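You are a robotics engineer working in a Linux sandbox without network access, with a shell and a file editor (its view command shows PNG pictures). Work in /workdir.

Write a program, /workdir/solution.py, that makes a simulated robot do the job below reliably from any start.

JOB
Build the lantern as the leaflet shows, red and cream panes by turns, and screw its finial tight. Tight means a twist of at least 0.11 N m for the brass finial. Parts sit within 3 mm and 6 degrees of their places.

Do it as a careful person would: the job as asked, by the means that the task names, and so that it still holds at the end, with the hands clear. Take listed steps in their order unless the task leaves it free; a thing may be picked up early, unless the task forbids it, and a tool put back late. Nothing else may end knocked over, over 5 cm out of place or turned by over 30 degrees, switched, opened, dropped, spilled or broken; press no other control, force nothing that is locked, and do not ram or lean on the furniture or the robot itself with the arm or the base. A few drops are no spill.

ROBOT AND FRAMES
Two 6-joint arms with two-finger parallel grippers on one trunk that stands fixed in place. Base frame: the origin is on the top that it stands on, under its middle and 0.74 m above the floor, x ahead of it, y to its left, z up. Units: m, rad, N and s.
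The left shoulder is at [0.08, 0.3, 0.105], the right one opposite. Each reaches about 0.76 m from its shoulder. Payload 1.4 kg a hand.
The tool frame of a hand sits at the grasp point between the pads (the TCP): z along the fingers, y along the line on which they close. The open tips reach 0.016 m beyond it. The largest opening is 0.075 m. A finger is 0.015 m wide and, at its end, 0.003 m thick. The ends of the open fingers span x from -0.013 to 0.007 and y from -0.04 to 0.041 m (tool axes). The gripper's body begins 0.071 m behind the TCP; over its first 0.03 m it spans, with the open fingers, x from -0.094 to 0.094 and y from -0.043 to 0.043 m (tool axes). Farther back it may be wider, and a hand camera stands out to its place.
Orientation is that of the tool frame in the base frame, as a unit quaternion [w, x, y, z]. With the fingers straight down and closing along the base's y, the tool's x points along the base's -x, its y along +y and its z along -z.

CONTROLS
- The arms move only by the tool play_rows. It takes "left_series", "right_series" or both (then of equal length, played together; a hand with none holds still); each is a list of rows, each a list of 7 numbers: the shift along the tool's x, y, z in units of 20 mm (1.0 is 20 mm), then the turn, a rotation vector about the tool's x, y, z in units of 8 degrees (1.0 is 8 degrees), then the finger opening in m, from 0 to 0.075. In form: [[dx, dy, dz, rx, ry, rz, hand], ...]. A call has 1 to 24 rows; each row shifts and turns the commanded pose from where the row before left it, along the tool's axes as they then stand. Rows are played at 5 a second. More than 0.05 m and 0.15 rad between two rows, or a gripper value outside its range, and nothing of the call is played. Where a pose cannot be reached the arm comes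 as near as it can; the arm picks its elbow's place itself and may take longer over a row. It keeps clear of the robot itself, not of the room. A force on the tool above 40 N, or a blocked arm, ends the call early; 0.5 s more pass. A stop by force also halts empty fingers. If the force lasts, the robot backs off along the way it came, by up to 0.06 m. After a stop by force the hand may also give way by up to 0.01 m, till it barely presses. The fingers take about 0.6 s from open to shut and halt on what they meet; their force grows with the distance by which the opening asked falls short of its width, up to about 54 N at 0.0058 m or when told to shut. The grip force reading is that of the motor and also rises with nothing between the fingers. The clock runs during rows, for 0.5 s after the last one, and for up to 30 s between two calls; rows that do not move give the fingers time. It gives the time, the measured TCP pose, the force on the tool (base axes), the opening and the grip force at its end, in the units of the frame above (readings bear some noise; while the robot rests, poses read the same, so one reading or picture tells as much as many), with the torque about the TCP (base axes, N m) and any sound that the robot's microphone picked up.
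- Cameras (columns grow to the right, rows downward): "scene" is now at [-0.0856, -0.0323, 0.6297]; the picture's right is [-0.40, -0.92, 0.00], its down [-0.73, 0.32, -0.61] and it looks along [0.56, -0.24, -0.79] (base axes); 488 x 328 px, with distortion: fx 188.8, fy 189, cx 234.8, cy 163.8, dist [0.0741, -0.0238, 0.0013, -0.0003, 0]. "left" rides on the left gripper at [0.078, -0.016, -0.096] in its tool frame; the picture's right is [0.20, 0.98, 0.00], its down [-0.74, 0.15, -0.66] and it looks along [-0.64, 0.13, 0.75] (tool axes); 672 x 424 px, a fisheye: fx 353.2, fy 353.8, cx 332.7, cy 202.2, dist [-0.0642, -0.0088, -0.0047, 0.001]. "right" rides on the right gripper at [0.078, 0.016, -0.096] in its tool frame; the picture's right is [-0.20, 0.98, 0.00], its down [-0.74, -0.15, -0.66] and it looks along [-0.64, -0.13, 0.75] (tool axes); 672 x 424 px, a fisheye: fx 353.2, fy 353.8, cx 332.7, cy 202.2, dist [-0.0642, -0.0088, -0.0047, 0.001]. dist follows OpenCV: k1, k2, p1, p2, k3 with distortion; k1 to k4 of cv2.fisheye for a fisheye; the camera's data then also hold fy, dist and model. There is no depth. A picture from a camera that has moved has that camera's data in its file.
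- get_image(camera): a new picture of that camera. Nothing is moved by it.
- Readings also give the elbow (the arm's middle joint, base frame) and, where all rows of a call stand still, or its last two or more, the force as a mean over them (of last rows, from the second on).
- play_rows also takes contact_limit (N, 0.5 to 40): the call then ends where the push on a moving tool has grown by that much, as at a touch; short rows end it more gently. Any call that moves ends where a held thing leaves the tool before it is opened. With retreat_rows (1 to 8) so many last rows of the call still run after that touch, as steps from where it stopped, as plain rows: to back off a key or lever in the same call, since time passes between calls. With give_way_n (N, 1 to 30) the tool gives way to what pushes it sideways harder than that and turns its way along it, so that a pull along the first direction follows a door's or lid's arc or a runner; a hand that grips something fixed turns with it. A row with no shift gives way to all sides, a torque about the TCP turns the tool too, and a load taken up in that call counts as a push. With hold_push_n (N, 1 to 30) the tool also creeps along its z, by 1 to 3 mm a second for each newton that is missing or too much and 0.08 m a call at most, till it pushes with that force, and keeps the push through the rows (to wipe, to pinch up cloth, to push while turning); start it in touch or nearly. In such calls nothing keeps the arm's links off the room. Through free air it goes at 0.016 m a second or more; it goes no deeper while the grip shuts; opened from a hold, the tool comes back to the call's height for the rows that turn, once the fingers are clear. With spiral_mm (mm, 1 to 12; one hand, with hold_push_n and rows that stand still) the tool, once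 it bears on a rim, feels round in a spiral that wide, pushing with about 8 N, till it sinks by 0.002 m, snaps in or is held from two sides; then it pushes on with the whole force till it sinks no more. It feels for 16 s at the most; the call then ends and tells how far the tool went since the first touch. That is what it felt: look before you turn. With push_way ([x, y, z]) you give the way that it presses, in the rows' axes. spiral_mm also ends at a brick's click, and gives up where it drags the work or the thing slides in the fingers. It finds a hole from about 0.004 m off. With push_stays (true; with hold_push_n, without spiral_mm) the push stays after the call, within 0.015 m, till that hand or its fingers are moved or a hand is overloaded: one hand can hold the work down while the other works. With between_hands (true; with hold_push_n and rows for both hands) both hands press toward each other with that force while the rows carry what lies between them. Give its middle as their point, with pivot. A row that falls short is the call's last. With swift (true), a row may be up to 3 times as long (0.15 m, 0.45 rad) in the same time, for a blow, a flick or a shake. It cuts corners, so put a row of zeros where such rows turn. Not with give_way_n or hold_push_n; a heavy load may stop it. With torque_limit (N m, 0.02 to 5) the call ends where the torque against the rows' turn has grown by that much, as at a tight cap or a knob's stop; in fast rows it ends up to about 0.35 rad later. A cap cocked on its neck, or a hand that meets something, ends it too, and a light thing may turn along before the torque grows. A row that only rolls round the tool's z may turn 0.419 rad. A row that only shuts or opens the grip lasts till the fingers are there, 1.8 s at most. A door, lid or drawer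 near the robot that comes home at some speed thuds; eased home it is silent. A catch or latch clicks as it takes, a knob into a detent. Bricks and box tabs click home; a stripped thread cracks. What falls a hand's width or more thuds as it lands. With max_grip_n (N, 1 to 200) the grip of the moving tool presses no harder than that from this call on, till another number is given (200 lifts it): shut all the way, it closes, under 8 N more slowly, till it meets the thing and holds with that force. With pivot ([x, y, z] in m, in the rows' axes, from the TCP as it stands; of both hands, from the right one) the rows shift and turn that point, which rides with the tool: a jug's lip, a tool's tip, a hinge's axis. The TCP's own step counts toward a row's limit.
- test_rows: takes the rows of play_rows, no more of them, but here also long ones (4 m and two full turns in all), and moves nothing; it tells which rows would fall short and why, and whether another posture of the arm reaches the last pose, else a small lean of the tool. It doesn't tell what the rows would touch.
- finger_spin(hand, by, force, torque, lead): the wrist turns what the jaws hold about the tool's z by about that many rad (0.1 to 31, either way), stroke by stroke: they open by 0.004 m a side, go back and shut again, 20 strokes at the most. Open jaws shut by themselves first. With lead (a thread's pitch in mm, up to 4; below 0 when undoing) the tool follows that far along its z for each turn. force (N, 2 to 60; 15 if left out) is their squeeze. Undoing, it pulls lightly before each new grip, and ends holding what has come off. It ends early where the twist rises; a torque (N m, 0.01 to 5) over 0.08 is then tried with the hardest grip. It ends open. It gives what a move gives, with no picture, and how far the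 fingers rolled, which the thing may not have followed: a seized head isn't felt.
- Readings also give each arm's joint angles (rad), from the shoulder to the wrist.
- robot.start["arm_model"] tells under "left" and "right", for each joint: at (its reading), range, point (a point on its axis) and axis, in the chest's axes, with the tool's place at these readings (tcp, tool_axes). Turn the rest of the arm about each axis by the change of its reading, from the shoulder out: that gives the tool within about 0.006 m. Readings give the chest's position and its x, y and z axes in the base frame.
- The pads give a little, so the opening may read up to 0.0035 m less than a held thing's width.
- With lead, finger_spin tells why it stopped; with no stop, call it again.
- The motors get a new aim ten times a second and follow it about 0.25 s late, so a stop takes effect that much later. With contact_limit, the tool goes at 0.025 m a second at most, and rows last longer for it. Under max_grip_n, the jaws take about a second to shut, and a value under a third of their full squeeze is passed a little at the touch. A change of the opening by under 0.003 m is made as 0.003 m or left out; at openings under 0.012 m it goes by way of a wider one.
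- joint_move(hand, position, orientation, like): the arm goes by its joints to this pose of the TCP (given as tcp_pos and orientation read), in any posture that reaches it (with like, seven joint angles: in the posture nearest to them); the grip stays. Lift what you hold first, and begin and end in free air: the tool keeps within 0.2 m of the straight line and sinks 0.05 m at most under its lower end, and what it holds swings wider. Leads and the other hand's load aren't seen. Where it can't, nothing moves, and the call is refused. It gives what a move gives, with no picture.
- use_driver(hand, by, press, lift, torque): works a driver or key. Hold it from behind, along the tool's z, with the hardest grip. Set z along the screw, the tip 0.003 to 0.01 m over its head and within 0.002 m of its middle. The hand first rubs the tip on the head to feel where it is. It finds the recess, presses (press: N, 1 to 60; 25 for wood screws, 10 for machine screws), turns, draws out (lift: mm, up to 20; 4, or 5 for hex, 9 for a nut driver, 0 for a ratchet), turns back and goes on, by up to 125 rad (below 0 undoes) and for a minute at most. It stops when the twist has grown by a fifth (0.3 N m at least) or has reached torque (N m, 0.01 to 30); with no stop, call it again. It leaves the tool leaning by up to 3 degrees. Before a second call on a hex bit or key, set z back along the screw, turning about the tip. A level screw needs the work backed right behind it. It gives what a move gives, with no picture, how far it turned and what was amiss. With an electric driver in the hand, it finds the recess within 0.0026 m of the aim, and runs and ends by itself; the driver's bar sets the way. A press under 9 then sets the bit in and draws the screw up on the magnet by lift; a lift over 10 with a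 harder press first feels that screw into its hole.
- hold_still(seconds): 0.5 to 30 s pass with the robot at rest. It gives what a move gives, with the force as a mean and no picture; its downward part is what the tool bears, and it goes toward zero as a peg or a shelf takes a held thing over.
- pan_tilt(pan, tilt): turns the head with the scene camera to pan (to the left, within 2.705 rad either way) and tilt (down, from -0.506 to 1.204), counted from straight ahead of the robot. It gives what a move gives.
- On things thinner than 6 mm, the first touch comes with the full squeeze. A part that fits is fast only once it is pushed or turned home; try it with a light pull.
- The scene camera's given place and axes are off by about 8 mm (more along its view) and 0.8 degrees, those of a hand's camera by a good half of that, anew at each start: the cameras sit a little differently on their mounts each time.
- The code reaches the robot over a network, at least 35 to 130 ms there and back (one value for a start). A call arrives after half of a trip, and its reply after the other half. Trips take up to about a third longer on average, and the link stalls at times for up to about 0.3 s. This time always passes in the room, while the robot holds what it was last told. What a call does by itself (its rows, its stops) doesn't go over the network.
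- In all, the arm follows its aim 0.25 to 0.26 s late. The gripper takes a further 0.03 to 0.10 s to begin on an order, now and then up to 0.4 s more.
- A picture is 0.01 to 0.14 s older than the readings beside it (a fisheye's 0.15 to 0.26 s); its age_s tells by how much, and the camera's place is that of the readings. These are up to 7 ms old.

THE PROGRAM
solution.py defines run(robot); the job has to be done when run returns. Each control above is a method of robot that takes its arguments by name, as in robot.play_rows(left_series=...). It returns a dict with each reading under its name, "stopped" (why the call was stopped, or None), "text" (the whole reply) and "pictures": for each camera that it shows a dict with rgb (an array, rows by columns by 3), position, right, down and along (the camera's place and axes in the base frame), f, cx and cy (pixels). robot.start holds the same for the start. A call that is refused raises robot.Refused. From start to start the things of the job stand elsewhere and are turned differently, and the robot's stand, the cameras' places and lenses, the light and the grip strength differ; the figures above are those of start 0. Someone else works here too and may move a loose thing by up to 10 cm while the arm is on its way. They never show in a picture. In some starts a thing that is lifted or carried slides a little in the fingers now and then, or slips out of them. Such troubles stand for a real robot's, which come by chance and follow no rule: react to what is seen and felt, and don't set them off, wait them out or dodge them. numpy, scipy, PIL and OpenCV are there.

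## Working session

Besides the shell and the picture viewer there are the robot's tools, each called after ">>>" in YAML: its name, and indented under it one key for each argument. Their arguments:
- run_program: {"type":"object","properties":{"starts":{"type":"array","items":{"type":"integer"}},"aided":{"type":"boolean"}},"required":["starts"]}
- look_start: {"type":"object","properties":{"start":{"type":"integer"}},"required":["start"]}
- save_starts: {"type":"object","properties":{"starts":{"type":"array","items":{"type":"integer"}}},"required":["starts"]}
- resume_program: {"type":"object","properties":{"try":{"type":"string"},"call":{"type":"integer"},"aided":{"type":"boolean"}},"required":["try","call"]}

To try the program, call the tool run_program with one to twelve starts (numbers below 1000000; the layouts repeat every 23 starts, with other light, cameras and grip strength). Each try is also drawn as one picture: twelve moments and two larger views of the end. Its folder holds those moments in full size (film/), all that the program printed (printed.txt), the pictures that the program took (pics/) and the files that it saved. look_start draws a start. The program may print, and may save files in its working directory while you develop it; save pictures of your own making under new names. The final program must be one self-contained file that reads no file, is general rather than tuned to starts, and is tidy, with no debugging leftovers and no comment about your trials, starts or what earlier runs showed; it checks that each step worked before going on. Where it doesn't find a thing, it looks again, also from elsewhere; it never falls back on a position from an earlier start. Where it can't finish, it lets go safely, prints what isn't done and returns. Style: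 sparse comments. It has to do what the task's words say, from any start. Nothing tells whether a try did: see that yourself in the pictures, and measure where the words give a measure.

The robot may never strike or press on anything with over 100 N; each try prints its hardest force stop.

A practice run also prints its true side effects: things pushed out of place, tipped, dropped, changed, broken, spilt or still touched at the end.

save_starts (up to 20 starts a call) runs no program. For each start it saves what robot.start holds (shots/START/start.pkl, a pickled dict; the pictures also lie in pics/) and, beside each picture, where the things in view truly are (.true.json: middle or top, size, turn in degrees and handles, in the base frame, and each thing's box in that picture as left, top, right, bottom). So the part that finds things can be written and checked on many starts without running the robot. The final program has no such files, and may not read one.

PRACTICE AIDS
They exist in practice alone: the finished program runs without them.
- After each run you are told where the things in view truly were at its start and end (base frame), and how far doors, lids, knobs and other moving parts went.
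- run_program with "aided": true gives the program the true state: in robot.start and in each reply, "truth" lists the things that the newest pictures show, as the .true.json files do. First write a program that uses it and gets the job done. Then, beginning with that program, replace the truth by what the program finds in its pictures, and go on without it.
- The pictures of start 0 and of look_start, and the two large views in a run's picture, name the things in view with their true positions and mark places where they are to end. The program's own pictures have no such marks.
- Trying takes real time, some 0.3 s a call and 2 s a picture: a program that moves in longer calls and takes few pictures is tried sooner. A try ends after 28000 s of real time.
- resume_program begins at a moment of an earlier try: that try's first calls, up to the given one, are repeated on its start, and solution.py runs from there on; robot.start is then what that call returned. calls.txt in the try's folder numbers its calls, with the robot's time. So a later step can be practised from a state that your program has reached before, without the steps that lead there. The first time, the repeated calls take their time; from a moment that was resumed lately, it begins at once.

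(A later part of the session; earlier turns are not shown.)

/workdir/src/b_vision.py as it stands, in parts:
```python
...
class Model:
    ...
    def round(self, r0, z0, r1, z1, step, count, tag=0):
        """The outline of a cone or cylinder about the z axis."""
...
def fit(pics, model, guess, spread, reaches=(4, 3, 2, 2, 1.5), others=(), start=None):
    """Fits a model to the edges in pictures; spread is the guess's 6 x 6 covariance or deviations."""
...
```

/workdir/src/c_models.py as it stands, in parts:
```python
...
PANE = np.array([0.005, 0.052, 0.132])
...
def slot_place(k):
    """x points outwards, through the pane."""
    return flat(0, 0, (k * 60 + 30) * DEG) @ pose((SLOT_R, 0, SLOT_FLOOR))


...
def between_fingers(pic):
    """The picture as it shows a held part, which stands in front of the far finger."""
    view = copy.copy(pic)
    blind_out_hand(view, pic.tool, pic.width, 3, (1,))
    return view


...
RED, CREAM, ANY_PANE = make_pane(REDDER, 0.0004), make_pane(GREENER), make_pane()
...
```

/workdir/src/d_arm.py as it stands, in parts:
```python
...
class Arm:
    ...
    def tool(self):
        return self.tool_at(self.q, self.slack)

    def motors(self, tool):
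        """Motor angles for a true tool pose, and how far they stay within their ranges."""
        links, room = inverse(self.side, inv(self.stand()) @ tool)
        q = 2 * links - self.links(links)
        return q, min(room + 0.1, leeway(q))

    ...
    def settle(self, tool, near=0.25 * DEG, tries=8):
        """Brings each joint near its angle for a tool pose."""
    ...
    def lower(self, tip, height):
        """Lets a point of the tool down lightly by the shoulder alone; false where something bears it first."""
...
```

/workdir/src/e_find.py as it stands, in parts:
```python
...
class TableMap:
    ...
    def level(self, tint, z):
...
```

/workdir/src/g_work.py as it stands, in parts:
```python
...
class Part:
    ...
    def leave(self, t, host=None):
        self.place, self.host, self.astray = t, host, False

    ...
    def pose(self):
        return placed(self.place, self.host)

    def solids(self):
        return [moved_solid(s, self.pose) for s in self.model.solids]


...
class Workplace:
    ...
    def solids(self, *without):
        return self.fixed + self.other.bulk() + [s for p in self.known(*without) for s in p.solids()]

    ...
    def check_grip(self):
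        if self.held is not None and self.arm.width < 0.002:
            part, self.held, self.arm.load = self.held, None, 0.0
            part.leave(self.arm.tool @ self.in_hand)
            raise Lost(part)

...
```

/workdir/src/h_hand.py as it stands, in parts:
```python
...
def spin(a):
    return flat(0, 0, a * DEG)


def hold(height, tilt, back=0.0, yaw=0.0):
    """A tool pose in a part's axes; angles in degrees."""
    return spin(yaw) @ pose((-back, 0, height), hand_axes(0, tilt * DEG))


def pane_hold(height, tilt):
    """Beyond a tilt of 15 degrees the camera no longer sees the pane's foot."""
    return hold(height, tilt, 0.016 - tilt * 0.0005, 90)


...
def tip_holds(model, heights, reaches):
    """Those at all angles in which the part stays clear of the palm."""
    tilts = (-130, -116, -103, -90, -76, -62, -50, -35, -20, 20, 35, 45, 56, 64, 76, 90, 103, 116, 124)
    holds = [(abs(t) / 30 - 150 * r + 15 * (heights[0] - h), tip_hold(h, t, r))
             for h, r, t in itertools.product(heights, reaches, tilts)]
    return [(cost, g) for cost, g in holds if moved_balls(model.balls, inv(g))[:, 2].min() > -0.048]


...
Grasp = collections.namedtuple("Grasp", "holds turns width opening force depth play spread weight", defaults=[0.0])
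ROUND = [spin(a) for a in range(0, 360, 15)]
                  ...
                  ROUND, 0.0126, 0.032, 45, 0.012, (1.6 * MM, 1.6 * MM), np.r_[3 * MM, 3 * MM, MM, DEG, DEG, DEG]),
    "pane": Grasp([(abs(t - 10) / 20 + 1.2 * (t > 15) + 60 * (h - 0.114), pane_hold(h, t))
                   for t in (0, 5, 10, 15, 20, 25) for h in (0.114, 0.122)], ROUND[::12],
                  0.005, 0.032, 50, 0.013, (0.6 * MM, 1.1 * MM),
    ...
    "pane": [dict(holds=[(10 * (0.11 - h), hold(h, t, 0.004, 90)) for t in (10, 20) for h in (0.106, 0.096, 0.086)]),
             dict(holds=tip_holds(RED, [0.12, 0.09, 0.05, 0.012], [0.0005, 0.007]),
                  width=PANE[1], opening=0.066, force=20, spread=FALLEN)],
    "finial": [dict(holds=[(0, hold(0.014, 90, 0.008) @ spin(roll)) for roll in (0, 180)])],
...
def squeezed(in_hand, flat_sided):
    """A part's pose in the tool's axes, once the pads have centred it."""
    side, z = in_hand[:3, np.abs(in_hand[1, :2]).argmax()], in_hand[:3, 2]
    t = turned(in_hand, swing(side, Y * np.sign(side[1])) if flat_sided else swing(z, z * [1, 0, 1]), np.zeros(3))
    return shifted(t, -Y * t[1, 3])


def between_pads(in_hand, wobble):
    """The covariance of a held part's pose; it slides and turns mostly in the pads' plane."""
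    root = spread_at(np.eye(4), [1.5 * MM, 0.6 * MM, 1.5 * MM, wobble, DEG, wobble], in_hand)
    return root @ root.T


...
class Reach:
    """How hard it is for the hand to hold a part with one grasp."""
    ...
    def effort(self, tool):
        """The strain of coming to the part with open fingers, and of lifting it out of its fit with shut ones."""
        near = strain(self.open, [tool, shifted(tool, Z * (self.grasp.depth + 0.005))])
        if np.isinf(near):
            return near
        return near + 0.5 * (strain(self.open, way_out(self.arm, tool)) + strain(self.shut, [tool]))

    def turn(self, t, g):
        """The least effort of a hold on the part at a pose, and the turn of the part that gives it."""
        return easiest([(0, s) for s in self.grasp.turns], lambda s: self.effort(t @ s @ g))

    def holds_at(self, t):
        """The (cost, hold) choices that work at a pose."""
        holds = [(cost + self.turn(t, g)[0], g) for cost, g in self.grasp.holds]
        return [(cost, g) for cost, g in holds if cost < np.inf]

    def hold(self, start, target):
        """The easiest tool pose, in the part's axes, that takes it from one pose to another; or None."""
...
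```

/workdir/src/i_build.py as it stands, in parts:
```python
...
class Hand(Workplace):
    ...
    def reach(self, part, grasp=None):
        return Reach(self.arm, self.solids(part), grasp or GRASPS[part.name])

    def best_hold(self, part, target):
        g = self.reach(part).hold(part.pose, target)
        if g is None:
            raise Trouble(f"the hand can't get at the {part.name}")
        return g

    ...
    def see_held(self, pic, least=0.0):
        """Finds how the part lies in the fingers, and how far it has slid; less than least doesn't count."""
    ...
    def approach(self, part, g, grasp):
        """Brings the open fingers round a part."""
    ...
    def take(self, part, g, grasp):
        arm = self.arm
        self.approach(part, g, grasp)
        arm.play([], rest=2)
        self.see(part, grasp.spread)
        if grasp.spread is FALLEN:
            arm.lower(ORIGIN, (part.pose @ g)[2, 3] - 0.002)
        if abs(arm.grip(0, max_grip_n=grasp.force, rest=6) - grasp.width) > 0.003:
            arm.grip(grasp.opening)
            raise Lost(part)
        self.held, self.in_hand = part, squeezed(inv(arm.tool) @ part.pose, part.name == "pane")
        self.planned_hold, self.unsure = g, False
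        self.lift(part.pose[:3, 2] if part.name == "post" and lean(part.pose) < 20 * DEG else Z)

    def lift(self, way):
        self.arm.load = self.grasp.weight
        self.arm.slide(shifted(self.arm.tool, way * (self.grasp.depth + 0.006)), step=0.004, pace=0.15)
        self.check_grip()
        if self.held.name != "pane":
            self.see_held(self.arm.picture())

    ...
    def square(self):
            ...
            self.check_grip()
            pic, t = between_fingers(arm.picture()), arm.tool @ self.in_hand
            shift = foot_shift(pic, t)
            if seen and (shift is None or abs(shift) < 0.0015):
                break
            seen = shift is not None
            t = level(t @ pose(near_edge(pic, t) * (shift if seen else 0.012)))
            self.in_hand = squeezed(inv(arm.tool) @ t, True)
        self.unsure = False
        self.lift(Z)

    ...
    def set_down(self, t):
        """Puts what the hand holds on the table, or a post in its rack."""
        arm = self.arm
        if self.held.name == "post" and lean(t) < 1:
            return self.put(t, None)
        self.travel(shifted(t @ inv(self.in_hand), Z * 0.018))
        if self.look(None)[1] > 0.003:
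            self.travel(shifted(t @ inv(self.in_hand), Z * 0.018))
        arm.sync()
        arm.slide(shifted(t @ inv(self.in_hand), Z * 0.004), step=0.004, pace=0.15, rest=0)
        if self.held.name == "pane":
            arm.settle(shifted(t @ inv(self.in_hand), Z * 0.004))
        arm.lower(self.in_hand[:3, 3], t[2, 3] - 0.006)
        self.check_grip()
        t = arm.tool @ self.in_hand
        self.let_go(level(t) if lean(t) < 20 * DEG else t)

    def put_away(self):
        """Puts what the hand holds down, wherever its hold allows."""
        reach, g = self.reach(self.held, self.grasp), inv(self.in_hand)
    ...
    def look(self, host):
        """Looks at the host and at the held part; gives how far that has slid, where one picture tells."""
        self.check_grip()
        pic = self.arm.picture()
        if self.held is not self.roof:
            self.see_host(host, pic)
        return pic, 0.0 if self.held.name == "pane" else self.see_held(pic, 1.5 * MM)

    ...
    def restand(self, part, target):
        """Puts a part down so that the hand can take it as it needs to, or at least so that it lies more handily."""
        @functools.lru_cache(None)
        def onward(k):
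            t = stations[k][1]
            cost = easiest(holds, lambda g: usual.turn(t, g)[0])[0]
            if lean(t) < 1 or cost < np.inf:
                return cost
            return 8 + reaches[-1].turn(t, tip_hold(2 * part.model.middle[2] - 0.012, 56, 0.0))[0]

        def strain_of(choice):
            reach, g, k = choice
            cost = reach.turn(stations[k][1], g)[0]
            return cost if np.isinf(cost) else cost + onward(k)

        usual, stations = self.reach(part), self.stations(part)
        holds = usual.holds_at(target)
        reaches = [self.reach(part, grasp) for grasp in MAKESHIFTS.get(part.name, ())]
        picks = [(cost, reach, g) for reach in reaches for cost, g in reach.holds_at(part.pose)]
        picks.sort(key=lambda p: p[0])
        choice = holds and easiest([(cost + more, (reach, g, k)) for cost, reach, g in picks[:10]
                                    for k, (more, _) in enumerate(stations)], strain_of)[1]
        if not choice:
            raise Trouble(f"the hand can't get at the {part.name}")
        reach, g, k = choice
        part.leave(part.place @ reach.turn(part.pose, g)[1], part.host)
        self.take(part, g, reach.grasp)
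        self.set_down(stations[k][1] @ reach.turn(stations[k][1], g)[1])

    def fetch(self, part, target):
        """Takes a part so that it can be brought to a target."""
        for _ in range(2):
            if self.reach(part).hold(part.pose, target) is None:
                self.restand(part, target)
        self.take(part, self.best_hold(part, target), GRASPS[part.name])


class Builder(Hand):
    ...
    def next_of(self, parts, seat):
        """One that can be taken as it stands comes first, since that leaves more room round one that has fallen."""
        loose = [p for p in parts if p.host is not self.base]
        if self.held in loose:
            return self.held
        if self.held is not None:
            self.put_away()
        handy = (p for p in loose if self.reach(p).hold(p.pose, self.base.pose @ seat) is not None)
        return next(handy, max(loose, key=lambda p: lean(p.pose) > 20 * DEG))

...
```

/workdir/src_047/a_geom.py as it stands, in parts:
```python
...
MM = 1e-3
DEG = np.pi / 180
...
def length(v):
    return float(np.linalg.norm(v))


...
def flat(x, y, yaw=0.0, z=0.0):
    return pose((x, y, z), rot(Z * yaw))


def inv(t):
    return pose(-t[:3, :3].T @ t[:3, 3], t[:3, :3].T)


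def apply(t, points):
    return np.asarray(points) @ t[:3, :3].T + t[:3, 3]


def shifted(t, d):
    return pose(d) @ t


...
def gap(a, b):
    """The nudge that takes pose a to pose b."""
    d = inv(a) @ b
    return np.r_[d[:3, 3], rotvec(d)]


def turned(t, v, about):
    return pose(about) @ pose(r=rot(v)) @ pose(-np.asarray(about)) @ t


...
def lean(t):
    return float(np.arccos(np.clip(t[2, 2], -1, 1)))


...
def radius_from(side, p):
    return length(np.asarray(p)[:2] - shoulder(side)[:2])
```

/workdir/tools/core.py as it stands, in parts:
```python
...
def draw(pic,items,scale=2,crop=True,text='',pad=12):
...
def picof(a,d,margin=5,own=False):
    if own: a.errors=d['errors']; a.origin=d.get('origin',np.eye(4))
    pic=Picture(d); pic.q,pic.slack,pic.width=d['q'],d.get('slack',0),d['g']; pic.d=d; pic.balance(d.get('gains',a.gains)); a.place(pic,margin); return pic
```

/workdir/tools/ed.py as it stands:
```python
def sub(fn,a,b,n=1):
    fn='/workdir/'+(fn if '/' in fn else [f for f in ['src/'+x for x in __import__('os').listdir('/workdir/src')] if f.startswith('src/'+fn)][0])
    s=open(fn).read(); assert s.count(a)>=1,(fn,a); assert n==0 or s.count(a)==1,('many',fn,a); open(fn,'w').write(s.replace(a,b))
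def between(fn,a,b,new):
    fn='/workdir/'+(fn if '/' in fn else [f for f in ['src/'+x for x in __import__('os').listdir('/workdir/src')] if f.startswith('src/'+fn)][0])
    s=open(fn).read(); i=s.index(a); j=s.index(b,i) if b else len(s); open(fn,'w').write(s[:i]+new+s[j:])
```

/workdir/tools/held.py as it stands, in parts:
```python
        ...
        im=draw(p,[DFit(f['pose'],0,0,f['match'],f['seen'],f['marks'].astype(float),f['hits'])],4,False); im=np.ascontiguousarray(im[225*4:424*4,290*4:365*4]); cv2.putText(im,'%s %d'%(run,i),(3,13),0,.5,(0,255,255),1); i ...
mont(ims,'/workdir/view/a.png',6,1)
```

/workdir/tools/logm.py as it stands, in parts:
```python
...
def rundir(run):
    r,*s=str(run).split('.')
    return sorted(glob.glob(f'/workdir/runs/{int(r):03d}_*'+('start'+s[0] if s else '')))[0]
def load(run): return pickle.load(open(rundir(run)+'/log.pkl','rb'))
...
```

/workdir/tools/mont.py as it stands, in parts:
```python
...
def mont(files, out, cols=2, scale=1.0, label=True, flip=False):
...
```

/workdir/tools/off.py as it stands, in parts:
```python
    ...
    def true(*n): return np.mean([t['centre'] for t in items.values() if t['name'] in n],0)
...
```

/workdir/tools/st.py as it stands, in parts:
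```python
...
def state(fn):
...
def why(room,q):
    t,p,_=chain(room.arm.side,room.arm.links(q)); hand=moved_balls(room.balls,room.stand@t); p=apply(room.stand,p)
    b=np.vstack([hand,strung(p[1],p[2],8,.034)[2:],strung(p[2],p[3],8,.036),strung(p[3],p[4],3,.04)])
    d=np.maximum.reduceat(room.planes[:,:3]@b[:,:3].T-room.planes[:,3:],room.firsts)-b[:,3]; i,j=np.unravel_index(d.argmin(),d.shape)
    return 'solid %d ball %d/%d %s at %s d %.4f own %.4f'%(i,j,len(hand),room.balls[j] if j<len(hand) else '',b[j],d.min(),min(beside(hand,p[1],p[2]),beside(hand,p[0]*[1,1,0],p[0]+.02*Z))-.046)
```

```bash
cd /workdir/tools; ls ../runs/049_start50 | grep state | tr '\n' ' '; grep -h -A3 "SET" ../runs/043_start2/trace.txt | cut -c1-150; cat > t2.py <<'E'
from st import *
w=state(rundir('049.50')+'/state_c635.pkl'); a=w.arm
part=[p for p in w.panes if p.host is w.rack][0]
seat=[slot_place(k) for k in range(6) if not any(p.host is w.base and length(gap(p.place,slot_place(k))[:3])<.01 for p in w.panes)][0]
target=w.base.pose@seat; print(part.pose[:3,3],target[:3,3],radius_from('right',target[:3,3]),radius_from('right',part.pose[:3,3]))
r=w.reach(part)
for c,g in r.grasp.holds:
    print('%.2f h %.3f tilt %.0f'%(c,g[2,3],np.arccos(-g[2,2])/DEG),[round(r.effort(t@s@g),2) for t in (part.pose,target) for s in r.grasp.turns])
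for t in (part.pose,target):
  for s in r.grasp.turns:
    g=pane_hold(.114,15); q,sp=a.motors(t@s@g); print((q/DEG).round(),'%.3f'%sp,why(r.open,q))
R=pickle.load(open(rundir('049.50')+'/rec.pkl','rb'))
for i,x in enumerate(R):
    if x['name']=='set pane': print(i,x['t'],(x['q']/DEG).round(1),(x['tool'][:3,3]*1e3).round(1),x['f'],x['g'])
E
python3 t2.py
```

```text
state_c156.pkl state_c182.pkl state_c221.pkl state_c258.pkl state_c295.pkl state_c330.pkl state_c365.pkl state_c399.pkl state_c43.pkl state_c433.pkl state_c483.pkl state_c547.pkl state_c57.pkl state_c597.pkl state_c635.pkl state_c664.pkl state_c700.pkl state_c764.pkl state_c802.pkl state_c831.pkl state_c860.pkl state_c889.pkl state_c93.pkl  SET [ 313.7 -207.7    0. ] lean 0 yaw 20 t131 c82
  held 27 slid 0.0 [ 0. -0. -0.  0.  0.  0.] 0.61/355 kept true-est [-12.5  -8.3  -0.4] tilt 1/0.4
  set  true-est [-10.6  -6.9  14.8] tilt 1/0.9 t148 c97
  see 28 [ 1.2 -0.1 -0.3 -0.  -0.1 -0.1] 0.89/277 true-est [-12.5  -8.1   0.3] tilt 0/0.1
--
 SET [ 171.8 -134.2    0. ] lean 0 yaw 26 t706 c483
  set  true-est [ -9.1 -11.4  24.5] tilt 5/5.6 t751 c517
TAKE pane [ 177.  -140.3] tilt 15 h 0.114 w 5 lean 6 t751 c517
  see 97 [ 5.3 -3.7 -0.1  0.1 -2.6 -1.6] 0.24/131 true-est [ -7.9 -11.1   2.3] tilt 0/6.1
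[ 0.4661 -0.3826  0.003 ] [ 0.2735 -0.2634  0.0184] 0.21662146846016972 0.4144561420184654
0.50 h 0.114 tilt 0 [inf, inf, np.float64(inf), inf]
0.98 h 0.122 tilt 0 [inf, inf, np.float64(8.7), inf]
0.25 h 0.114 tilt 5 [inf, inf, np.float64(2.68), inf]
0.73 h 0.122 tilt 5 [inf, inf, np.float64(1.83), inf]
0.00 h 0.114 tilt 10 [inf, inf, np.float64(1.16), inf]
0.48 h 0.122 tilt 10 [inf, inf, np.float64(0.76), inf]
0.25 h 0.114 tilt 15 [inf, inf, np.float64(0.47), inf]
0.73 h 0.122 tilt 15 [inf, inf, np.float64(0.54), inf]
1.70 h 0.114 tilt 20 [inf, inf, np.float64(0.42), inf]
2.18 h 0.122 tilt 20 [inf, inf, np.float64(0.32), inf]
1.95 h 0.114 tilt 25 [inf, inf, np.float64(0.45), inf]
2.43 h 0.122 tilt 25 [inf, inf, np.float64(0.31), inf]
[ -13.   35.   59.   92.   75. -103.] -0.108 solid 90 ball 256/270 [-0.084  0.04  -0.074  0.012] at [ 0.4265 -0.3288  0.2102  0.012 ] d 0.0556 own 0.1630
[-10.  32.  64.  84. 104.  79.] 0.031 solid 3 ball 260/270 [ 0.002  0.04  -0.074  0.012] at [ 0.5064 -0.3531  0.188   0.012 ] d 0.0575 own 0.1725
[ 12. -15. 116.  74. 102.  52.] 0.224 solid 86 ball 32/270 [ 0.007 -0.016 -0.023  0.   ] at [ 0.2469 -0.2611  0.1527  0.    ] d 0.0114 own 0.1100
[   8.   -8.  110.   92.   78. -132.] -0.239 solid 81 ball 150/270 [ 0.007  0.016 -0.023  0.   ] at [ 0.2784 -0.2895  0.1528  0.    ] d 0.0113 own 0.0908
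532 971.1 [ 45.4  -7.7 109.2  65.7  79.4 -31.7] [ 242.5 -105.5  136.5] [3.  0.8 1.4] 0.0518
533 972.0 [ 45.3  -7.7 109.1  65.7  79.5 -31.6] [ 242.9 -105.4  137. ] [-0.2  0.6  0.8] 0.0518
534 973.8 [ 45.5  -7.7 112.4  62.4  79.4 -31.1] [ 241.6 -104.   122.4] [2.1 0.2 0.8] 0.0518
535 974.6 [ 45.8  -7.7 112.4  62.3  79.4 -31.2] [ 241.6 -103.4  122.5] [ 0.  -0.6 -1.2] 0.0518
536 975.3 [ 45.9  -7.7 112.4  62.3  79.4 -31.2] [ 241.2 -103.   122.5] [ 0.6 -0.8 -0.9] 0.0518
537 976.1 [ 45.9  -7.  112.3  62.3  79.5 -31.1] [ 241.8 -102.7  120. ] [-0.6 -1.4 -0.9] 0.0518
538 976.9 [ 45.9  -6.4 112.3  62.3  79.5 -31.1] [ 241.9 -102.6  117.5] [-1.1 -1.   0.9] 0.0518
539 977.7 [ 45.9  -6.4 112.3  62.3  79.6 -31.1] [ 242.  -102.7  117.5] [-1.4 -1.7  3.5] 0.0518
540 978.5 [ 45.9  -6.4 112.3  62.3  79.6 -31.1] [ 242.  -102.7  117.5] [-1.7 -0.7  3.1] 0.0518
541 979.2 [ 45.8  -6.4 112.3  62.3  79.5 -31.1] [ 242.  -102.7  117.5] [ 0.  -0.3  0.8] 0.0518
542 981.2 [ 45.8  -6.4 112.3  62.3  79.5 -31.1] [ 242.  -102.7  117.5] [ 0.2  0.4 -0.2] 0.0558
543 982.2 [ 45.7  -6.4 112.3  62.3  79.5 -31.1] [ 242.  -102.7  117.5] [0.6 0.2 0.1] 0.0618
544 984.4 [ 45.8  -5.8 104.   70.3  79.5 -31.3] [ 242.3 -102.1  151.4] [-2.2 -1.4 -1. ] 0.0618
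575 1112.1 [-16.7  13.7  82.7  73.6  73.9  62.9] [ 432.1 -325.4  174.6] [ 4.2 -1.3  1.4] 0.0518
576 1115.7 [-79.7  -6.8 136.8  58.   75.8  71.3] [ 170.9 -465.    33.5] [ 0.8 -1.2  0.7] 0.0518
577 1116.6 [-79.7  -6.7 136.8  58.   75.8  71.2] [ 170.9 -464.8   33.1] [ 0.   1.1 -0.5] 0.0518
578 1118.2 [-79.8  -5.5 138.6  54.6  76.   70.6] [ 170.  -465.7   21.6] [0.2 0.2 0.9] 0.0518
579 1118.9 [-79.8  -5.5 138.6  54.5  76.2  71. ] [ 169.7 -466.3   21.3] [ 1.3 -0.9 -0.7] 0.0518
580 1119.7 [-80.1  -5.5 138.7  54.5  76.1  71.1] [ 169.  -466.2   21. ] [ 0.8 -0.4 -0.8] 0.0518
581 1120.5 [-79.9  -5.4 138.6  54.5  76.1  71. ] [ 169.1 -466.6   21. ] [-0.8  0.9 -0.5] 0.0518
582 1121.3 [-79.9  -5.3 138.6  54.4  76.   71. ] [ 169.3 -466.9   20.9] [ 0.7  0.3 -0.4] 0.0518
583 1122.1 [-79.9  -5.1 138.6  54.5  76.   71. ] [ 169.2 -466.2   20.3] [-0.3  0.9  0.1] 0.0518
584 1122.8 [-79.9  -4.7 138.6  54.5  76.   71. ] [ 169.1 -465.6   19.1] [-0.6 -0.5 -0.9] 0.0518
585 1123.6 [-80.   -4.7 138.6  54.5  76.   71. ] [ 169.1 -465.6   19.1] [0.7 0.4 0.3] 0.0518
586 1124.4 [-80.   -4.6 138.6  54.5  76.   71. ] [ 169.1 -465.5   18.8] [ 0.4  0.7 -0.9] 0.0518
587 1125.2 [-79.9  -4.4 138.6  54.5  76.   71. ] [ 169.1 -465.2   18.3] [-0.8  0.3  2.7] 0.0518
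588 1126.0 [-79.9  -4.4 138.6  54.6  76.   71. ] [ 169.  -464.8   18.4] [-1.3  1.6  0.9] 0.0518
589 1126.8 [-79.8  -4.4 138.6  54.6  76.   71. ] [ 169.  -464.8   18.4] [-0.9  0.9  0.4] 0.0518
590 1127.5 [-79.8  -4.3 138.5  54.5  76.   71. ] [ 169.2 -465.6   18.3] [-2.3  0.9  4.4] 0.0518
591 1128.3 [-79.8  -4.4 138.6  54.5  76.   71. ] [ 169.1 -465.2   18.3] [-1.1 -0.4  0.6] 0.0518
592 1130.3 [-79.9  -4.4 138.5  54.9  76.2  71. ] [ 168.6 -464.5   18.7] [-0.8  0.   0.7] 0.0558
593 1131.3 [-79.8  -4.4 138.5  55.2  76.4  71. ] [ 168.  -463.4   18.6] [-1.9  0.2  2.1] 0.0616
594 1133.7 [-80.   -8.6 133.1  64.9  76.3  71.1] [ 167.5 -462.1   54.5] [ 0.5 -0.4 -1.3] 0.0618
602 1162.3 [ -7.6 -45.4 122.7  48.4 110.   14.9] [ 281.7 -376.7  244.3] [-0.2  1.   0.4] 0.0517
603 1167.7 [ 69.1 -37.6 116.3  48.8 126.7  28.2] [223.9 -99.8 267.9] [1.4 0.9 1.4] 0.0517
604 1169.7 [ 83.  -47.9 140.9  57.9 138.4  50. ] [ 180.  -153.7  140. ] [ 0.7 -0.4  0.8] 0.0517
605 1170.6 [ 83.1 -47.7 140.9  58.2 138.2  50.4] [ 179.3 -153.9  138.9] [-0.3  0.2  0.4] 0.0517
606 1172.2 [ 82.6 -49.5 144.7  54.9 138.3  48.7] [ 180.5 -155.3  126.1] [-1.5  0.1  1.1] 0.0517
607 1172.9 [ 82.9 -48.4 144.6  54.8 138.5  49.1] [ 180.7 -154.3  124.1] [-0.3 -0.7 -0.5] 0.0517
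608 1173.8 [ 82.7 -49.  144.7  54.7 138.4  48.9] [ 180.7 -154.6  125.3] [-1.   1.1  0.6] 0.0517
609 1174.6 [ 82.8 -48.9 144.7  54.8 138.4  48.8] [ 180.7 -154.6  124.9] [0.1 0.5 0.3] 0.0517
610 1175.4 [ 82.8 -49.  144.7  55.2 138.4  48.9] [ 180.5 -155.8  124.6] [ 0.2  0.4 -0.6] 0.0517
611 1176.2 [ 83.  -48.1 144.6  55.4 138.6  49.1] [ 180.5 -156.1  122.8] [ 0.3 -0.1 -0.8] 0.0517
612 1176.9 [ 83.1 -47.5 144.6  55.4 138.7  49.1] [ 180.6 -155.9  121.4] [-0.7 -1.3 -0.6] 0.0517
613 1178.0 [ 83.4 -46.6 144.6  55.3 139.1  49.4] [ 180.6 -154.9  119.9] [ 1.2 -1.   0.4] 0.0517
614 1178.8 [ 83.5 -46.6 144.6  55.2 139.2  49.3] [ 180.7 -154.6  120.1] [ 0.7 -1.6  1.8] 0.0517
615 1179.6 [ 83.5 -46.6 144.6  55.2 139.3  49.3] [ 180.9 -154.7  120.3] [ 0.9 -1.2  0.4] 0.0517
616 1180.4 [ 83.5 -46.5 144.6  55.2 139.3  49.4] [ 180.9 -154.7  120.2] [ 0.9 -1.4  0.6] 0.0517
617 1181.2 [ 83.5 -46.  144.5  55.1 139.7  49.5] [ 181.8 -154.5  120.2] [-0.4 -1.1  1.9] 0.0517
618 1181.9 [ 83.5 -46.2 144.5  55.  139.5  49.5] [ 181.6 -154.   120.6] [ 1.7  0.  -1.2] 0.0517
619 1183.9 [ 83.6 -46.  144.5  55.  139.6  49.4] [ 181.4 -153.8  120.3] [ 1.3 -0.8 -0.7] 0.0557
620 1184.9 [ 83.4 -46.3 144.5  55.  139.5  49.5] [ 181.4 -153.8  120.9] [-0.1 -0.6 -0.9] 0.0618
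621 1187.1 [ 83.  -45.2 136.2  62.1 139.4  49. ] [ 181.7 -155.7  155.9] [ 0.  -1.1 -2.1] 0.0618
```

```bash
cd /workdir/tools; cat feas.py | cut -c1-260; ls ../shots; cat > t2.py <<'E'
from st import *
w=state(rundir('049.50')+'/state_c635.pkl'); a=w.arm; print(a.errors[:6]/DEG, a.errors[12:15])
part=[p for p in w.panes if p.host is w.rack][0]
r=w.reach(part)
for k in (1,3,5):
  others=[p for p in w.panes if p.host is w.base and length(gap(p.place,slot_place(k))[:3])<.01]
  r2=Reach(a,w.solids(part,*others),r.grasp); target=w.base.pose@slot_place(k)
  for h in (.114,.11,.106,.1):
    for tilt in (5,10,15,20):
        g=pane_hold(h,tilt); print(k,h,tilt,[float(round(x.effort(t@s@g),2)) for x,t in ((r,part.pose),(r2,target)) for s in r.grasp.turns])
E
python3 t2.py
```

```text
from st import *
import time
# feas.py state name count
w=state(sys.argv[1]); name=sys.argv[2]; rng=np.random.default_rng(1)
part=[p for p in w.parts if p.name==name and p.host is not w.base][0]; home=part.pose; host=part.host
free=lambda f:[f(k) for k in range(6) if not any(p.host is w.base and length(gap(p.place,f(k))[:3])<.01 for p in w.parts)][0] if f is slot_place or name=='post' else None
target=w.base.pose@{'post':free(socket_place),'pane':free(slot_place),'candle':pose(Z*FLOOR),'finial':pose(Z*(ROOF_Z+HUB_TOP+THREAD))}[name]
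w.arm.q=w.arm.motors(reaching('right',.25,10,.205,0,15))[0]
log=[]
def take(p,g,grasp):
    w.held=p; w.in_hand=inv(g); w.grasp=grasp; log.append('[h%.0f t%+.0f w%.0f]'%(g[2,3]*1e3,np.arctan2(-g[2,0],-g[2,2])/DEG,grasp.width*1e3))
def set_down(t):
    w.held.leave(t); w.held=None; log.append('%s(%.0f,%.0f)'%('up' if lean(t)<1 else 'lie',*(t[:2,3]*1e3)))
w.take,w.set_down=take,set_down; ok=0; N=int(sys.argv[3])
for n in range(N):
    room=Room(w.arm,w.solids(part))
    while True:
        p=home[:3,3]+np.r_[rng.normal(0,.06,2),0]; t=lying(part.model,p,rng.uniform(0,6.3))
        for dz in (0,.014,.015):
            c=room.gaps(moved_balls(part.model.balls,shifted(t,Z*dz)),table=False).min()
            if c>-.0001: break
        if c>-.0001: t=shifted(t,Z*dz); break
    part.leave(t); w.held=None; log.clear(); t0=time.time()
    try: w.fetch(part,target); ok+=1; r='ok'
    except Trouble as e: r='FAIL'
    m=apply(t,part.model.middle); print(r,(m*1e3).round(),'dir %4.0f'%(wrap(heading(t[:3,2])-bearing_from('right',m))/DEG),'clear %.0f'%(c*1e3),*log,'%.0fs'%(time.time()-t0),flush=True)
print(ok,N)
0
106
107
108
11
115
14
15
16
17
2
24
27
3
46
48
49
5
50
51
53
54
61
7
71
72
73
74
76
77
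8
84
93
94
95
96
97
99
[-0.     -0.3781  0.7011 -3.5639  0.4392  0.5611] [ 0.0019  0.0002 -0.007 ]
1 0.114 5 [inf, inf, inf, 2.22]
1 0.114 10 [inf, inf, inf, 0.72]
1 0.114 15 [inf, inf, inf, 0.27]
1 0.114 20 [inf, inf, inf, 0.26]
1 0.11 5 [inf, inf, inf, inf]
1 0.11 10 [inf, inf, inf, 1.53]
1 0.11 15 [inf, inf, inf, 0.59]
1 0.11 20 [inf, inf, inf, 0.34]
1 0.106 5 [inf, inf, inf, inf]
1 0.106 10 [inf, inf, inf, inf]
1 0.106 15 [inf, inf, inf, 1.34]
1 0.106 20 [inf, inf, inf, 0.58]
1 0.1 5 [inf, inf, inf, inf]
1 0.1 10 [inf, inf, inf, inf]
1 0.1 15 [inf, 3.98, inf, inf]
1 0.1 20 [inf, 1.66, inf, 2.41]
3 0.114 5 [inf, inf, 2.68, inf]
3 0.114 10 [inf, inf, 1.16, inf]
3 0.114 15 [inf, inf, 0.47, inf]
3 0.114 20 [inf, inf, 0.42, inf]
3 0.11 5 [inf, inf, inf, inf]
3 0.11 10 [inf, inf, 1.84, inf]
3 0.11 15 [inf, inf, 0.74, inf]
3 0.11 20 [inf, inf, 0.49, inf]
3 0.106 5 [inf, inf, inf, inf]
3 0.106 10 [inf, inf, inf, inf]
3 0.106 15 [inf, inf, 1.5, inf]
3 0.106 20 [inf, inf, 0.74, inf]
3 0.1 5 [inf, inf, inf, inf]
3 0.1 10 [inf, inf, inf, inf]
3 0.1 15 [inf, 3.98, inf, inf]
3 0.1 20 [inf, 1.66, 2.61, inf]
5 0.114 5 [inf, inf, 3.68, inf]
5 0.114 10 [inf, inf, 1.31, inf]
5 0.114 15 [inf, inf, 0.84, inf]
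5 0.114 20 [inf, inf, 0.56, inf]
5 0.11 5 [inf, inf, inf, inf]
5 0.11 10 [inf, inf, 2.74, inf]
5 0.11 15 [inf, inf, 1.02, inf]
5 0.11 20 [inf, inf, 0.57, inf]
5 0.106 5 [inf, inf, inf, inf]
5 0.106 10 [inf, inf, inf, inf]
5 0.106 15 [inf, inf, 1.66, inf]
5 0.106 20 [inf, inf, 0.78, inf]
5 0.1 5 [inf, inf, inf, inf]
5 0.1 10 [inf, inf, inf, inf]
5 0.1 15 [inf, 3.98, inf, inf]
5 0.1 20 [inf, 1.66, 2.32, inf]
```

```bash
cd /workdir/tools; cat > t2.py <<'E'
from st import *
import glob,re
seen={}
for d in sorted(glob.glob('/workdir/runs/0[34]*')):
    fs=sorted(glob.glob(d+'/state_c*.pkl'),key=lambda f:int(re.findall(r'_c(\d+)',f)[0]))
    if not fs: continue
    s=pickle.load(open(fs[0],'rb')); e=pickle.load(open(fs[-1],'rb'))
    k=int(d.split('start')[1])
    if int(re.findall(r'_c(\d+)',fs[0])[0])>60: continue
    print(d[14:],fs[0].split('/')[-1],(s['errors'][:6]/DEG).round(1),(s['errors'][21:]/DEG).round(1),'left',(e['arms'][0]['errors'][:6]/DEG).round(1) if 'arms' in e else '', 'racks' in s)
E
python3 t2.py
```

```text
034_start11 state_c43.pkl [ 0.   0.3  0.4 -0.3  0.9 -3.1] [ 1.  -1.2  4.5  4.1] left [-0.   0.3  1.1  1.6 -0.4 -0.7] False
034_start2 state_c42.pkl [ 0.   0.   0.4 -3.6 -3.   0.3] [ 0.5 -1.7  4.4  4.3] left [0. 0. 0. 0. 0. 0.] False
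034_start3 state_c42.pkl [ 0.  -0.1  0.2  1.9  0.5 -0.4] [ 0.8 -0.9  5.1  4.2] left [ 0.   0.   2.   1.1  0.9 -1.2] False
034_start5 state_c42.pkl [ 0.   0.1  0.4 -0.5 -1.5  1.7] [ 0.9 -1.1  4.9  4.1] left [-0.  -0.3  1.   1.  -0.5 -1.1] False
034_start7 state_c42.pkl [ 0.   0.4  0.4  0.1 -0.5  3.1] [ 0.9 -1.4  4.4  4.2] left [ 0.   0.2  0.3  1.2 -0.1 -0.7] False
034_start8 state_c42.pkl [ 0.   0.1  0.5  1.4 -2.9 -2.1] [ 1.4 -1.9  4.4  3.9] left [0. 0. 0. 0. 0. 0.] False
036_start8 state_c42.pkl [ 0.   0.1  0.5  1.4 -2.9 -2.2] [ 1.2 -1.7  4.4  4.1] left [ 0.  -0.2  0.6 -0.   2.   1.1] False
040_start15 state_c42.pkl [-0.  -0.2 -0.2 -2.3  1.5 -1.8] [ 1.2 -1.5  4.5  4.7] left [ 0.   0.7 -0.8 -2.3 -0.1 -1.4] False
040_start2 state_c42.pkl [ 0.  -0.1  0.5 -3.7 -2.9  0.4] [ 0.9 -1.7  4.4  4.1] left [0. 0. 0. 0. 0. 0.] False
040_start27 state_c42.pkl [-0.  -0.3  0.6 -3.6  0.3  0.6] [ 0.9 -1.4  4.8  4.2] left [ 0.   0.   0.3 -1.   0.9 -0.3] False
040_start3 state_c42.pkl [ 0.  -0.2  0.3  2.   0.6 -0.5] [ 1.4 -1.2  4.9  4.1] left [ 0.  -0.2  1.9  1.1  0.6 -1.1] False
041_start17 state_c42.pkl [ 0.   0.   0.7 -0.2 -0.3  6.3] [ 0.9 -1.5  5.2  4.2] left [0. 0. 0. 0. 0. 0.] True
041_start2 state_c42.pkl [ 0.   0.1  0.4 -3.7 -3.1  0.3] [ 0.4 -1.5  4.5  4.3] left [-0.   0.7 -0.1  0.8  0.2  0.4] True
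043_start17 state_c42.pkl [ 0.  -0.1  0.8 -0.5 -0.3  6.2] [ 1.4 -0.9  5.1  3.8] left [0. 0. 0. 0. 0. 0.] True
043_start2 state_c42.pkl [ 0.  -0.2  0.6 -3.8 -3.1  0.3] [ 0.9 -1.9  4.3  4.2] left [0. 0. 0. 0. 0. 0.] True
044_start34 state_c42.pkl [-0.   0.3  0.4 -0.4  0.9 -3.1] [ 1.7 -1.1  4.6  3.7] left [0. 0. 0. 0. 0. 0.] True
044_start38 state_c42.pkl [-0.  -0.3 -0.2 -2.3  1.4 -2.1] [ 1.  -1.4  4.7  4.1] left [0. 0. 0. 0. 0. 0.] True
048_start46 state_c43.pkl [ 0.   0.   0.3  3.   0.3 -2.1] [ 0.7 -1.2  4.9  4.4] left [0. 0. 0. 0. 0. 0.] True
048_start50 state_c42.pkl [-0.  -0.6  0.6 -3.5  0.4  0.6] [ 1.3 -1.8  4.4  4.3] left [0. 0. 0. 0. 0. 0.] True
049_start46 state_c42.pkl [ 0.   0.1 -0.   3.3  0.3 -2. ] [ 0.6 -1.1  5.1  4.5] left [ 0.  -0.3 -0.9 -2.5 -0.3  2. ] True
049_start50 state_c43.pkl [-0.  -0.4  0.7 -3.6  0.4  0.6] [ 1.5 -1.8  4.1  4.2] left [0. 0. 0. 0. 0. 0.] True
```

```bash
cd /workdir/tools; cat > t2.py <<'E'
from st import *
w=state(rundir('049.50')+'/state_c635.pkl'); a=w.arm; L=load('049.50'); ims=[]
part=[p for p in w.panes if p.host is w.rack][0]
for i,t in ((116,flat(.2407,-.0994,78*DEG)),(140,flat(.1938,-.1514,18*DEG))):
    pic=picof(a,L[i],4,own=True); a.q=pic.q
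    best=None
    for s in (0,180):
        t0=shifted(t@spin(s),Z*.018); g=gap(np.eye(4),inv(pic.tool)@t0)
    w.held=part; w.in_hand=squeezed(inv(pic.tool)@t0,True); b=w.in_hand
    print(i,L[i]['name'],[(u['centre'],u['tilt'],u['yaw']) for u in L[i]['truth'] if 'pane' in u['name'] and u['centre'][2]>.07 and length(np.array(u['centre'][:2])-t[:2,3])<.03])
    print(w.see_held(pic),gap(b,w.in_hand)/np.repeat([MM,DEG],3),lean(pic.tool@w.in_hand)/DEG,(pic.tool@w.in_hand)[2,:3]/DEG)
    f=fit(between_fingers(pic),CREAM,pic.tool@w.in_hand,between_pads(w.in_hand,1*DEG),(3,2,1.5)); print(f.match,f.seen,f.pose[2,:3]/DEG,np.sqrt(np.diag(np.linalg.inv(f.info+np.linalg.inv(between_pads(w.in_hand,1*DEG)))))/np.repeat([MM,DEG],3))
    ims.append(draw(pic,[(CREAM,f.pose)],1.3,False))
mont(ims,'/workdir/view/a.png',2)
E
python3 t2.py
```

```text
116 set pane [([0.23, -0.101, 0.086], 1, -12.0)]
0.0020287935314002295 [1.189  0.0127 1.6438 0.144  0.4735 0.027 ] 0.6536326594557268 [-0.4741  0.4499 57.2921]
0.6796116504854369 103 [-1.0528  0.7757 57.2809] [0.1876 0.1254 0.1593 0.0818 0.1387 0.4127]
140 set pane [([0.182, -0.149, 0.085], 1, -72.0)]
0.0016944577939574147 [ 1.5657 -0.5603  0.3253  0.0764 -0.0394  0.0077] 0.5013558169157081 [ 0.0399 -0.4998 57.2936]
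0.5396825396825397 63 [-0.3422 -0.3637 57.2936] [0.9019 0.2137 0.098  0.133  0.5456 0.8881]
```

View /workdir/view/a.png

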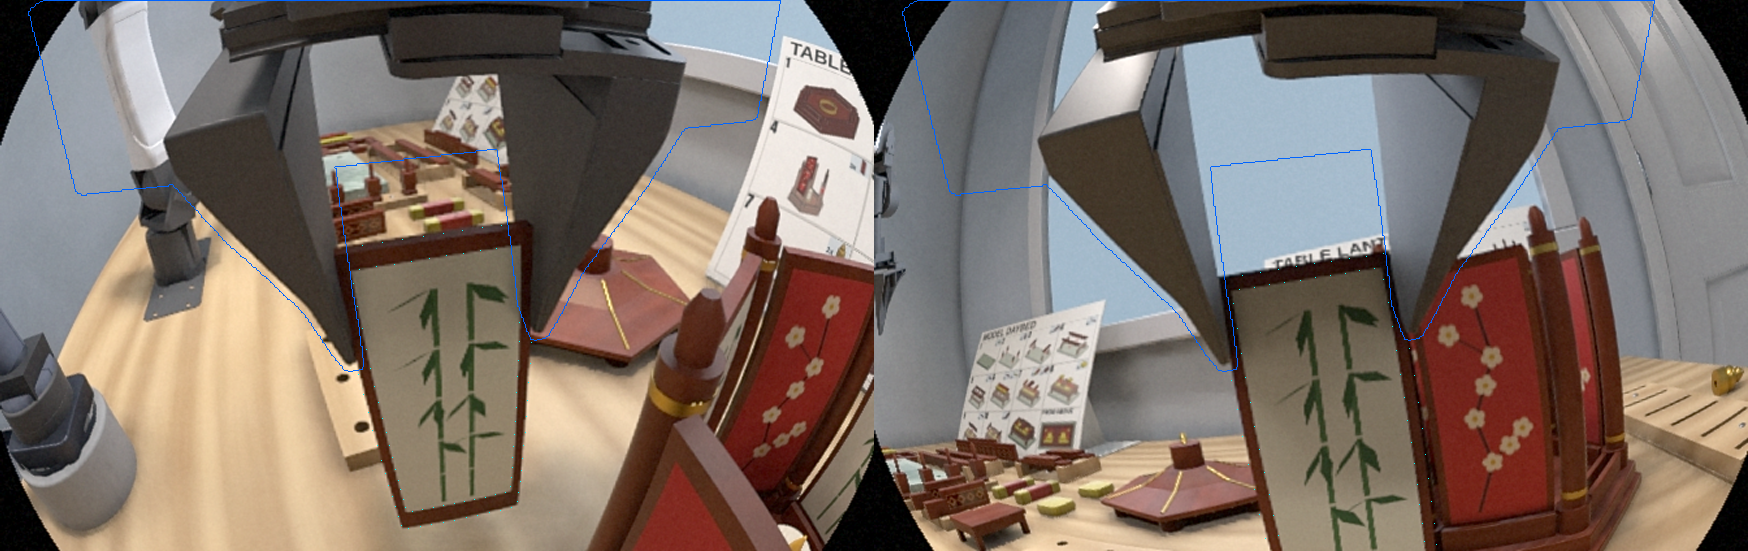

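```bash
cd /workdir; cat > /tmp/e1.py <<'E'
import sys,re; sys.path.insert(0,'/workdir/tools')
from ed import *
sub('h_','''    "pane": Grasp([(abs(t - 10) / 20 + 1.2 * (t > 15) + 60 * (h - 0.114), pane_hold(h, t))
                   for t in (0, 5, 10, 15, 20, 25) for h in (0.114, 0.122)], ROUND[::12],''','''    "pane": Grasp([(abs(t - 10) / 20 + 1.2 * (t > 15) + cost, pane_hold(h, t))
                   for t in range(0, 26, 5) for cost, h in ((0, 0.114), (0.5, 0.122), (1.5, 0.106))], ROUND[::12],''')
sub('h_','''             dict(holds=tip_holds(RED, [0.12, 0.09, 0.05, 0.012], [0.0005, 0.007]),
''','''             dict(holds=[(cost + 5, g) for cost, g in tip_holds(RED, [0.12, 0.09, 0.05, 0.012], [0.0005, 0.007])],
''')
sub('i_','''    def best_hold(self, part, target):
        g = self.reach(part).hold(part.pose, target)
''','''    def leaned(self, part):
        """A part's pose once it is gripped; a pane can lean in the rack, which brings a far one within reach."""
        t = part.pose
        if part.host is not self.rack or radius_from("right", t[:3, 3]) < 0.38:
            return t
        return turned(t, -2.5 * DEG * t[:3, 1] * np.sign(t[1, 1]), apply(t, 0.006 * Z))

    def hold_for(self, part, target):
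        return self.reach(part).hold(self.leaned(part), target)

    def best_hold(self, part, target):
        g = self.hold_for(part, target)
''')
sub('i_','''        arm = self.arm
        self.approach(part, g, grasp)
''','''        arm, self.planned_hold = self.arm, g
        g = inv(part.pose) @ self.leaned(part) @ g
        self.approach(part, g, grasp)
''')
sub('i_','''        self.planned_hold, self.unsure = g, False
''','''        self.unsure = False
''')
sub('i_','''        if self.held.name != "pane":
            self.see_held''','''        if self.grasp.width != PANE[0]:
            self.see_held''')
sub('i_','0.0 if self.held.name == "pane" else self.see_held','0.0 if self.grasp.width == PANE[0] else self.see_held')
sub('i_','''        if self.held.name == "pane":
            arm.settle(shifted(t @ inv(self.in_hand), Z * 0.004))
        arm.lower(self.in_hand[:3, 3], t[2, 3] - 0.006)
        self.check_grip()
        t = arm.tool @ self.in_hand
''','''        arm.lower(self.in_hand[:3, 3], t[2, 3] - 0.006)
        self.check_grip()
        t = arm.tool @ self.in_hand
        if self.held.name == "pane" and lean(t) < 20 * DEG:
            # A pane topples unless it is let go within a degree or two of upright.
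            arm.settle(shifted(level(t), Z * (t[2, 3] + 0.001)) @ inv(self.in_hand), 0.15 * DEG)
''')
sub('i_','''            if self.reach(part).hold(part.pose, target) is None:''','''            if self.hold_for(part, target) is None:''')
sub('i_','''if self.reach(p).hold(p.pose, self.base.pose @ seat) is not None)''','''if self.hold_for(p, self.base.pose @ seat) is not None)''')
sub('i_','''reach.holds_at(part.pose)]''','''reach.holds_at(self.leaned(part))]''')
sub('i_','''        part.leave(part.place @ reach.turn(part.pose, g)[1], part.host)''','''        part.leave(part.place @ reach.turn(self.leaned(part), g)[1], part.host)''')
E
python3 /tmp/e1.py; cd tools; python3 -c "
import json,pickle
t=json.load(open('/workdir/shots/11/pics/000_scene.true.json')) if 0 else None
import glob; print(glob.glob('/workdir/shots/11/*'),glob.glob('/workdir/shots/11/pics/*'))
f=glob.glob('/workdir/shots/11/**/*scene*.true.json',recursive=True)[0]; d=json.load(open(f)); print(type(d)); d=d if isinstance(d,list) else d[list(d)[0]]
for x in d[:40]:
    if any(k in x['name'] for k in('finial','candle','base','rack','roof')): print(x)
"
```

```text
['/workdir/shots/11/start.pkl', '/workdir/shots/11/pics'] ['/workdir/shots/11/pics/000_scene.png', '/workdir/shots/11/pics/000_left.json', '/workdir/shots/11/pics/000_left.png', '/workdir/shots/11/pics/000_scene.json', '/workdir/shots/11/pics/000_scene.true.json', '/workdir/shots/11/pics/000_right.true.json', '/workdir/shots/11/pics/000_right.png', '/workdir/shots/11/pics/000_left.true.json', '/workdir/shots/11/pics/000_right.json']
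<class 'dict'>Traceback (most recent call last):
  File "<string>", line 6, in <module>
    for x in d[:40]:
             ~^^^^^
TypeError: 'float' object is not subscriptable
```

```bash
cd /workdir/tools; python3 -c "
import json,glob
d=json.load(open('/workdir/shots/11/pics/000_scene.true.json')); print(d.keys())
for k,v in d.items():
    if isinstance(v,list):
        for x in v:
            if isinstance(x,dict) and any(k in x['name'] for k in('finial','candle','base','rack','roof')): print(x)
for s in (0,2,3,5,7,8,11,14,15,16,17,24,27):
    T=[x for f in glob.glob('/workdir/shots/%d/pics/*.true.json'%s) for v in json.load(open(f)).values() if isinstance(v,list) for x in v if isinstance(x,dict)]
    print(s,{n:sorted({(tuple(x['centre'][:2]),x['yaw']) for x in T if n in x['name']})[:1] for n in ('finial','candle','base','roof')},len({tuple(x['centre']) for x in T if 'silk' in x['name']}),len({tuple(x['centre']) for x in T if 'lantern post' in x['name']}))
" | cut -c1-260
```

```text
dict_keys(['time_s', 'things'])
{'name': 'lantern base', 'centre': [0.232, -0.317, 0.016], 'size': [0.184, 0.159, 0.031], 'yaw': -105.0, 'tilt': 0, 'foot_top_z': [0.0, 0.031], 'box': [238, 176, 290, 223]}
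{'name': 'electric candle', 'centre': [0.437, -0.59, 0.033], 'size': [0.038, 0.038, 0.066], 'yaw': -99.0, 'tilt': 0, 'foot_top_z': [0.0, 0.066], 'box': [290, 127, 300, 141]}
{'name': 'lantern roof', 'centre': [0.401, -0.091, 0.034], 'size': [0.184, 0.159, 0.068], 'yaw': -87.0, 'tilt': 0, 'foot_top_z': [0.0, 0.068], 'box': [157, 165, 209, 208]}
{'name': 'brass finial', 'centre': [0.241, -0.577, 0.012], 'size': [0.026, 0.026, 0.041], 'yaw': 46.0, 'tilt': 96, 'foot_top_z': [-0.003, 0.027]}
0 {'finial': [((0.34, -0.464), -85.0)], 'candle': [((0.133, -0.448), -54.0)], 'base': [((0.372, -0.174), 179.0)], 'roof': [((0.37, 0.024), -95.0)]} 6 6
2 {'finial': [((0.412, -0.493), -87.0)], 'candle': [((0.261, -0.203), -155.0)], 'base': [((0.409, -0.203), 83.0)], 'roof': [((0.399, 0.027), -99.0)]} 6 6
3 {'finial': [((0.383, -0.504), -41.0)], 'candle': [((0.206, -0.153), 88.0)], 'base': [((0.348, -0.185), 87.0)], 'roof': [((0.378, 0.026), -91.0)]} 6 6
5 {'finial': [((0.396, -0.481), -38.0)], 'candle': [((0.419, -0.281), -138.0)], 'base': [((0.269, -0.208), 74.0)], 'roof': [((0.406, 0.029), -86.0)]} 6 6
7 {'finial': [((0.277, -0.491), -167.0)], 'candle': [((0.148, -0.435), 3.0)], 'base': [((0.36, -0.206), 23.0)], 'roof': [((0.365, 0.031), -92.0)]} 6 6
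8 {'finial': [((0.237, -0.494), -103.0)], 'candle': [((0.177, -0.303), 80.0)], 'base': [((0.386, -0.192), 71.0)], 'roof': [((0.414, 0.037), 11.0)]} 6 6
11 {'finial': [((0.241, -0.577), 46.0)], 'candle': [((0.437, -0.59), -99.0)], 'base': [((0.232, -0.317), -105.0)], 'roof': [((0.401, -0.091), -87.0)]} 6 6
14 {'finial': [((0.276, -0.492), -149.0)], 'candle': [((0.438, -0.482), -75.0)], 'base': [((0.279, -0.198), 160.0)], 'roof': [((0.394, 0.023), -91.0)]} 6 6
15 {'finial': [((0.382, -0.618), -72.0)], 'candle': [((0.075, -0.446), -174.0)], 'base': [((0.258, -0.394), -179.0)], 'roof': [((0.354, -0.147), 56.0)]} 6 6
16 {'finial': [((0.41, -0.501), -60.0)], 'candle': [((0.263, -0.476), 34.0)], 'base': [((0.395, -0.203), -14.0)], 'roof': [((0.392, 0.031), -88.0)]} 6 6
17 {'finial': [((0.337, -0.423), 57.0)], 'candle': [((0.462, -0.433), 30.0)], 'base': [((0.249, -0.163), 31.0)], 'roof': [((0.398, 0.068), -92.0)]} 6 6
24 {'finial': [((0.432, -0.474), -171.0)], 'candle': [((0.135, -0.446), 58.0)], 'base': [((0.351, -0.182), -92.0)], 'roof': [((0.379, 0.028), -86.0)]} 6 6
27 {'finial': [((0.366, -0.474), -16.0)], 'candle': [((0.177, -0.232), 150.0)], 'base': [((0.397, -0.191), -82.0)], 'roof': [((0.409, 0.035), -171.0)]} 6 6
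```

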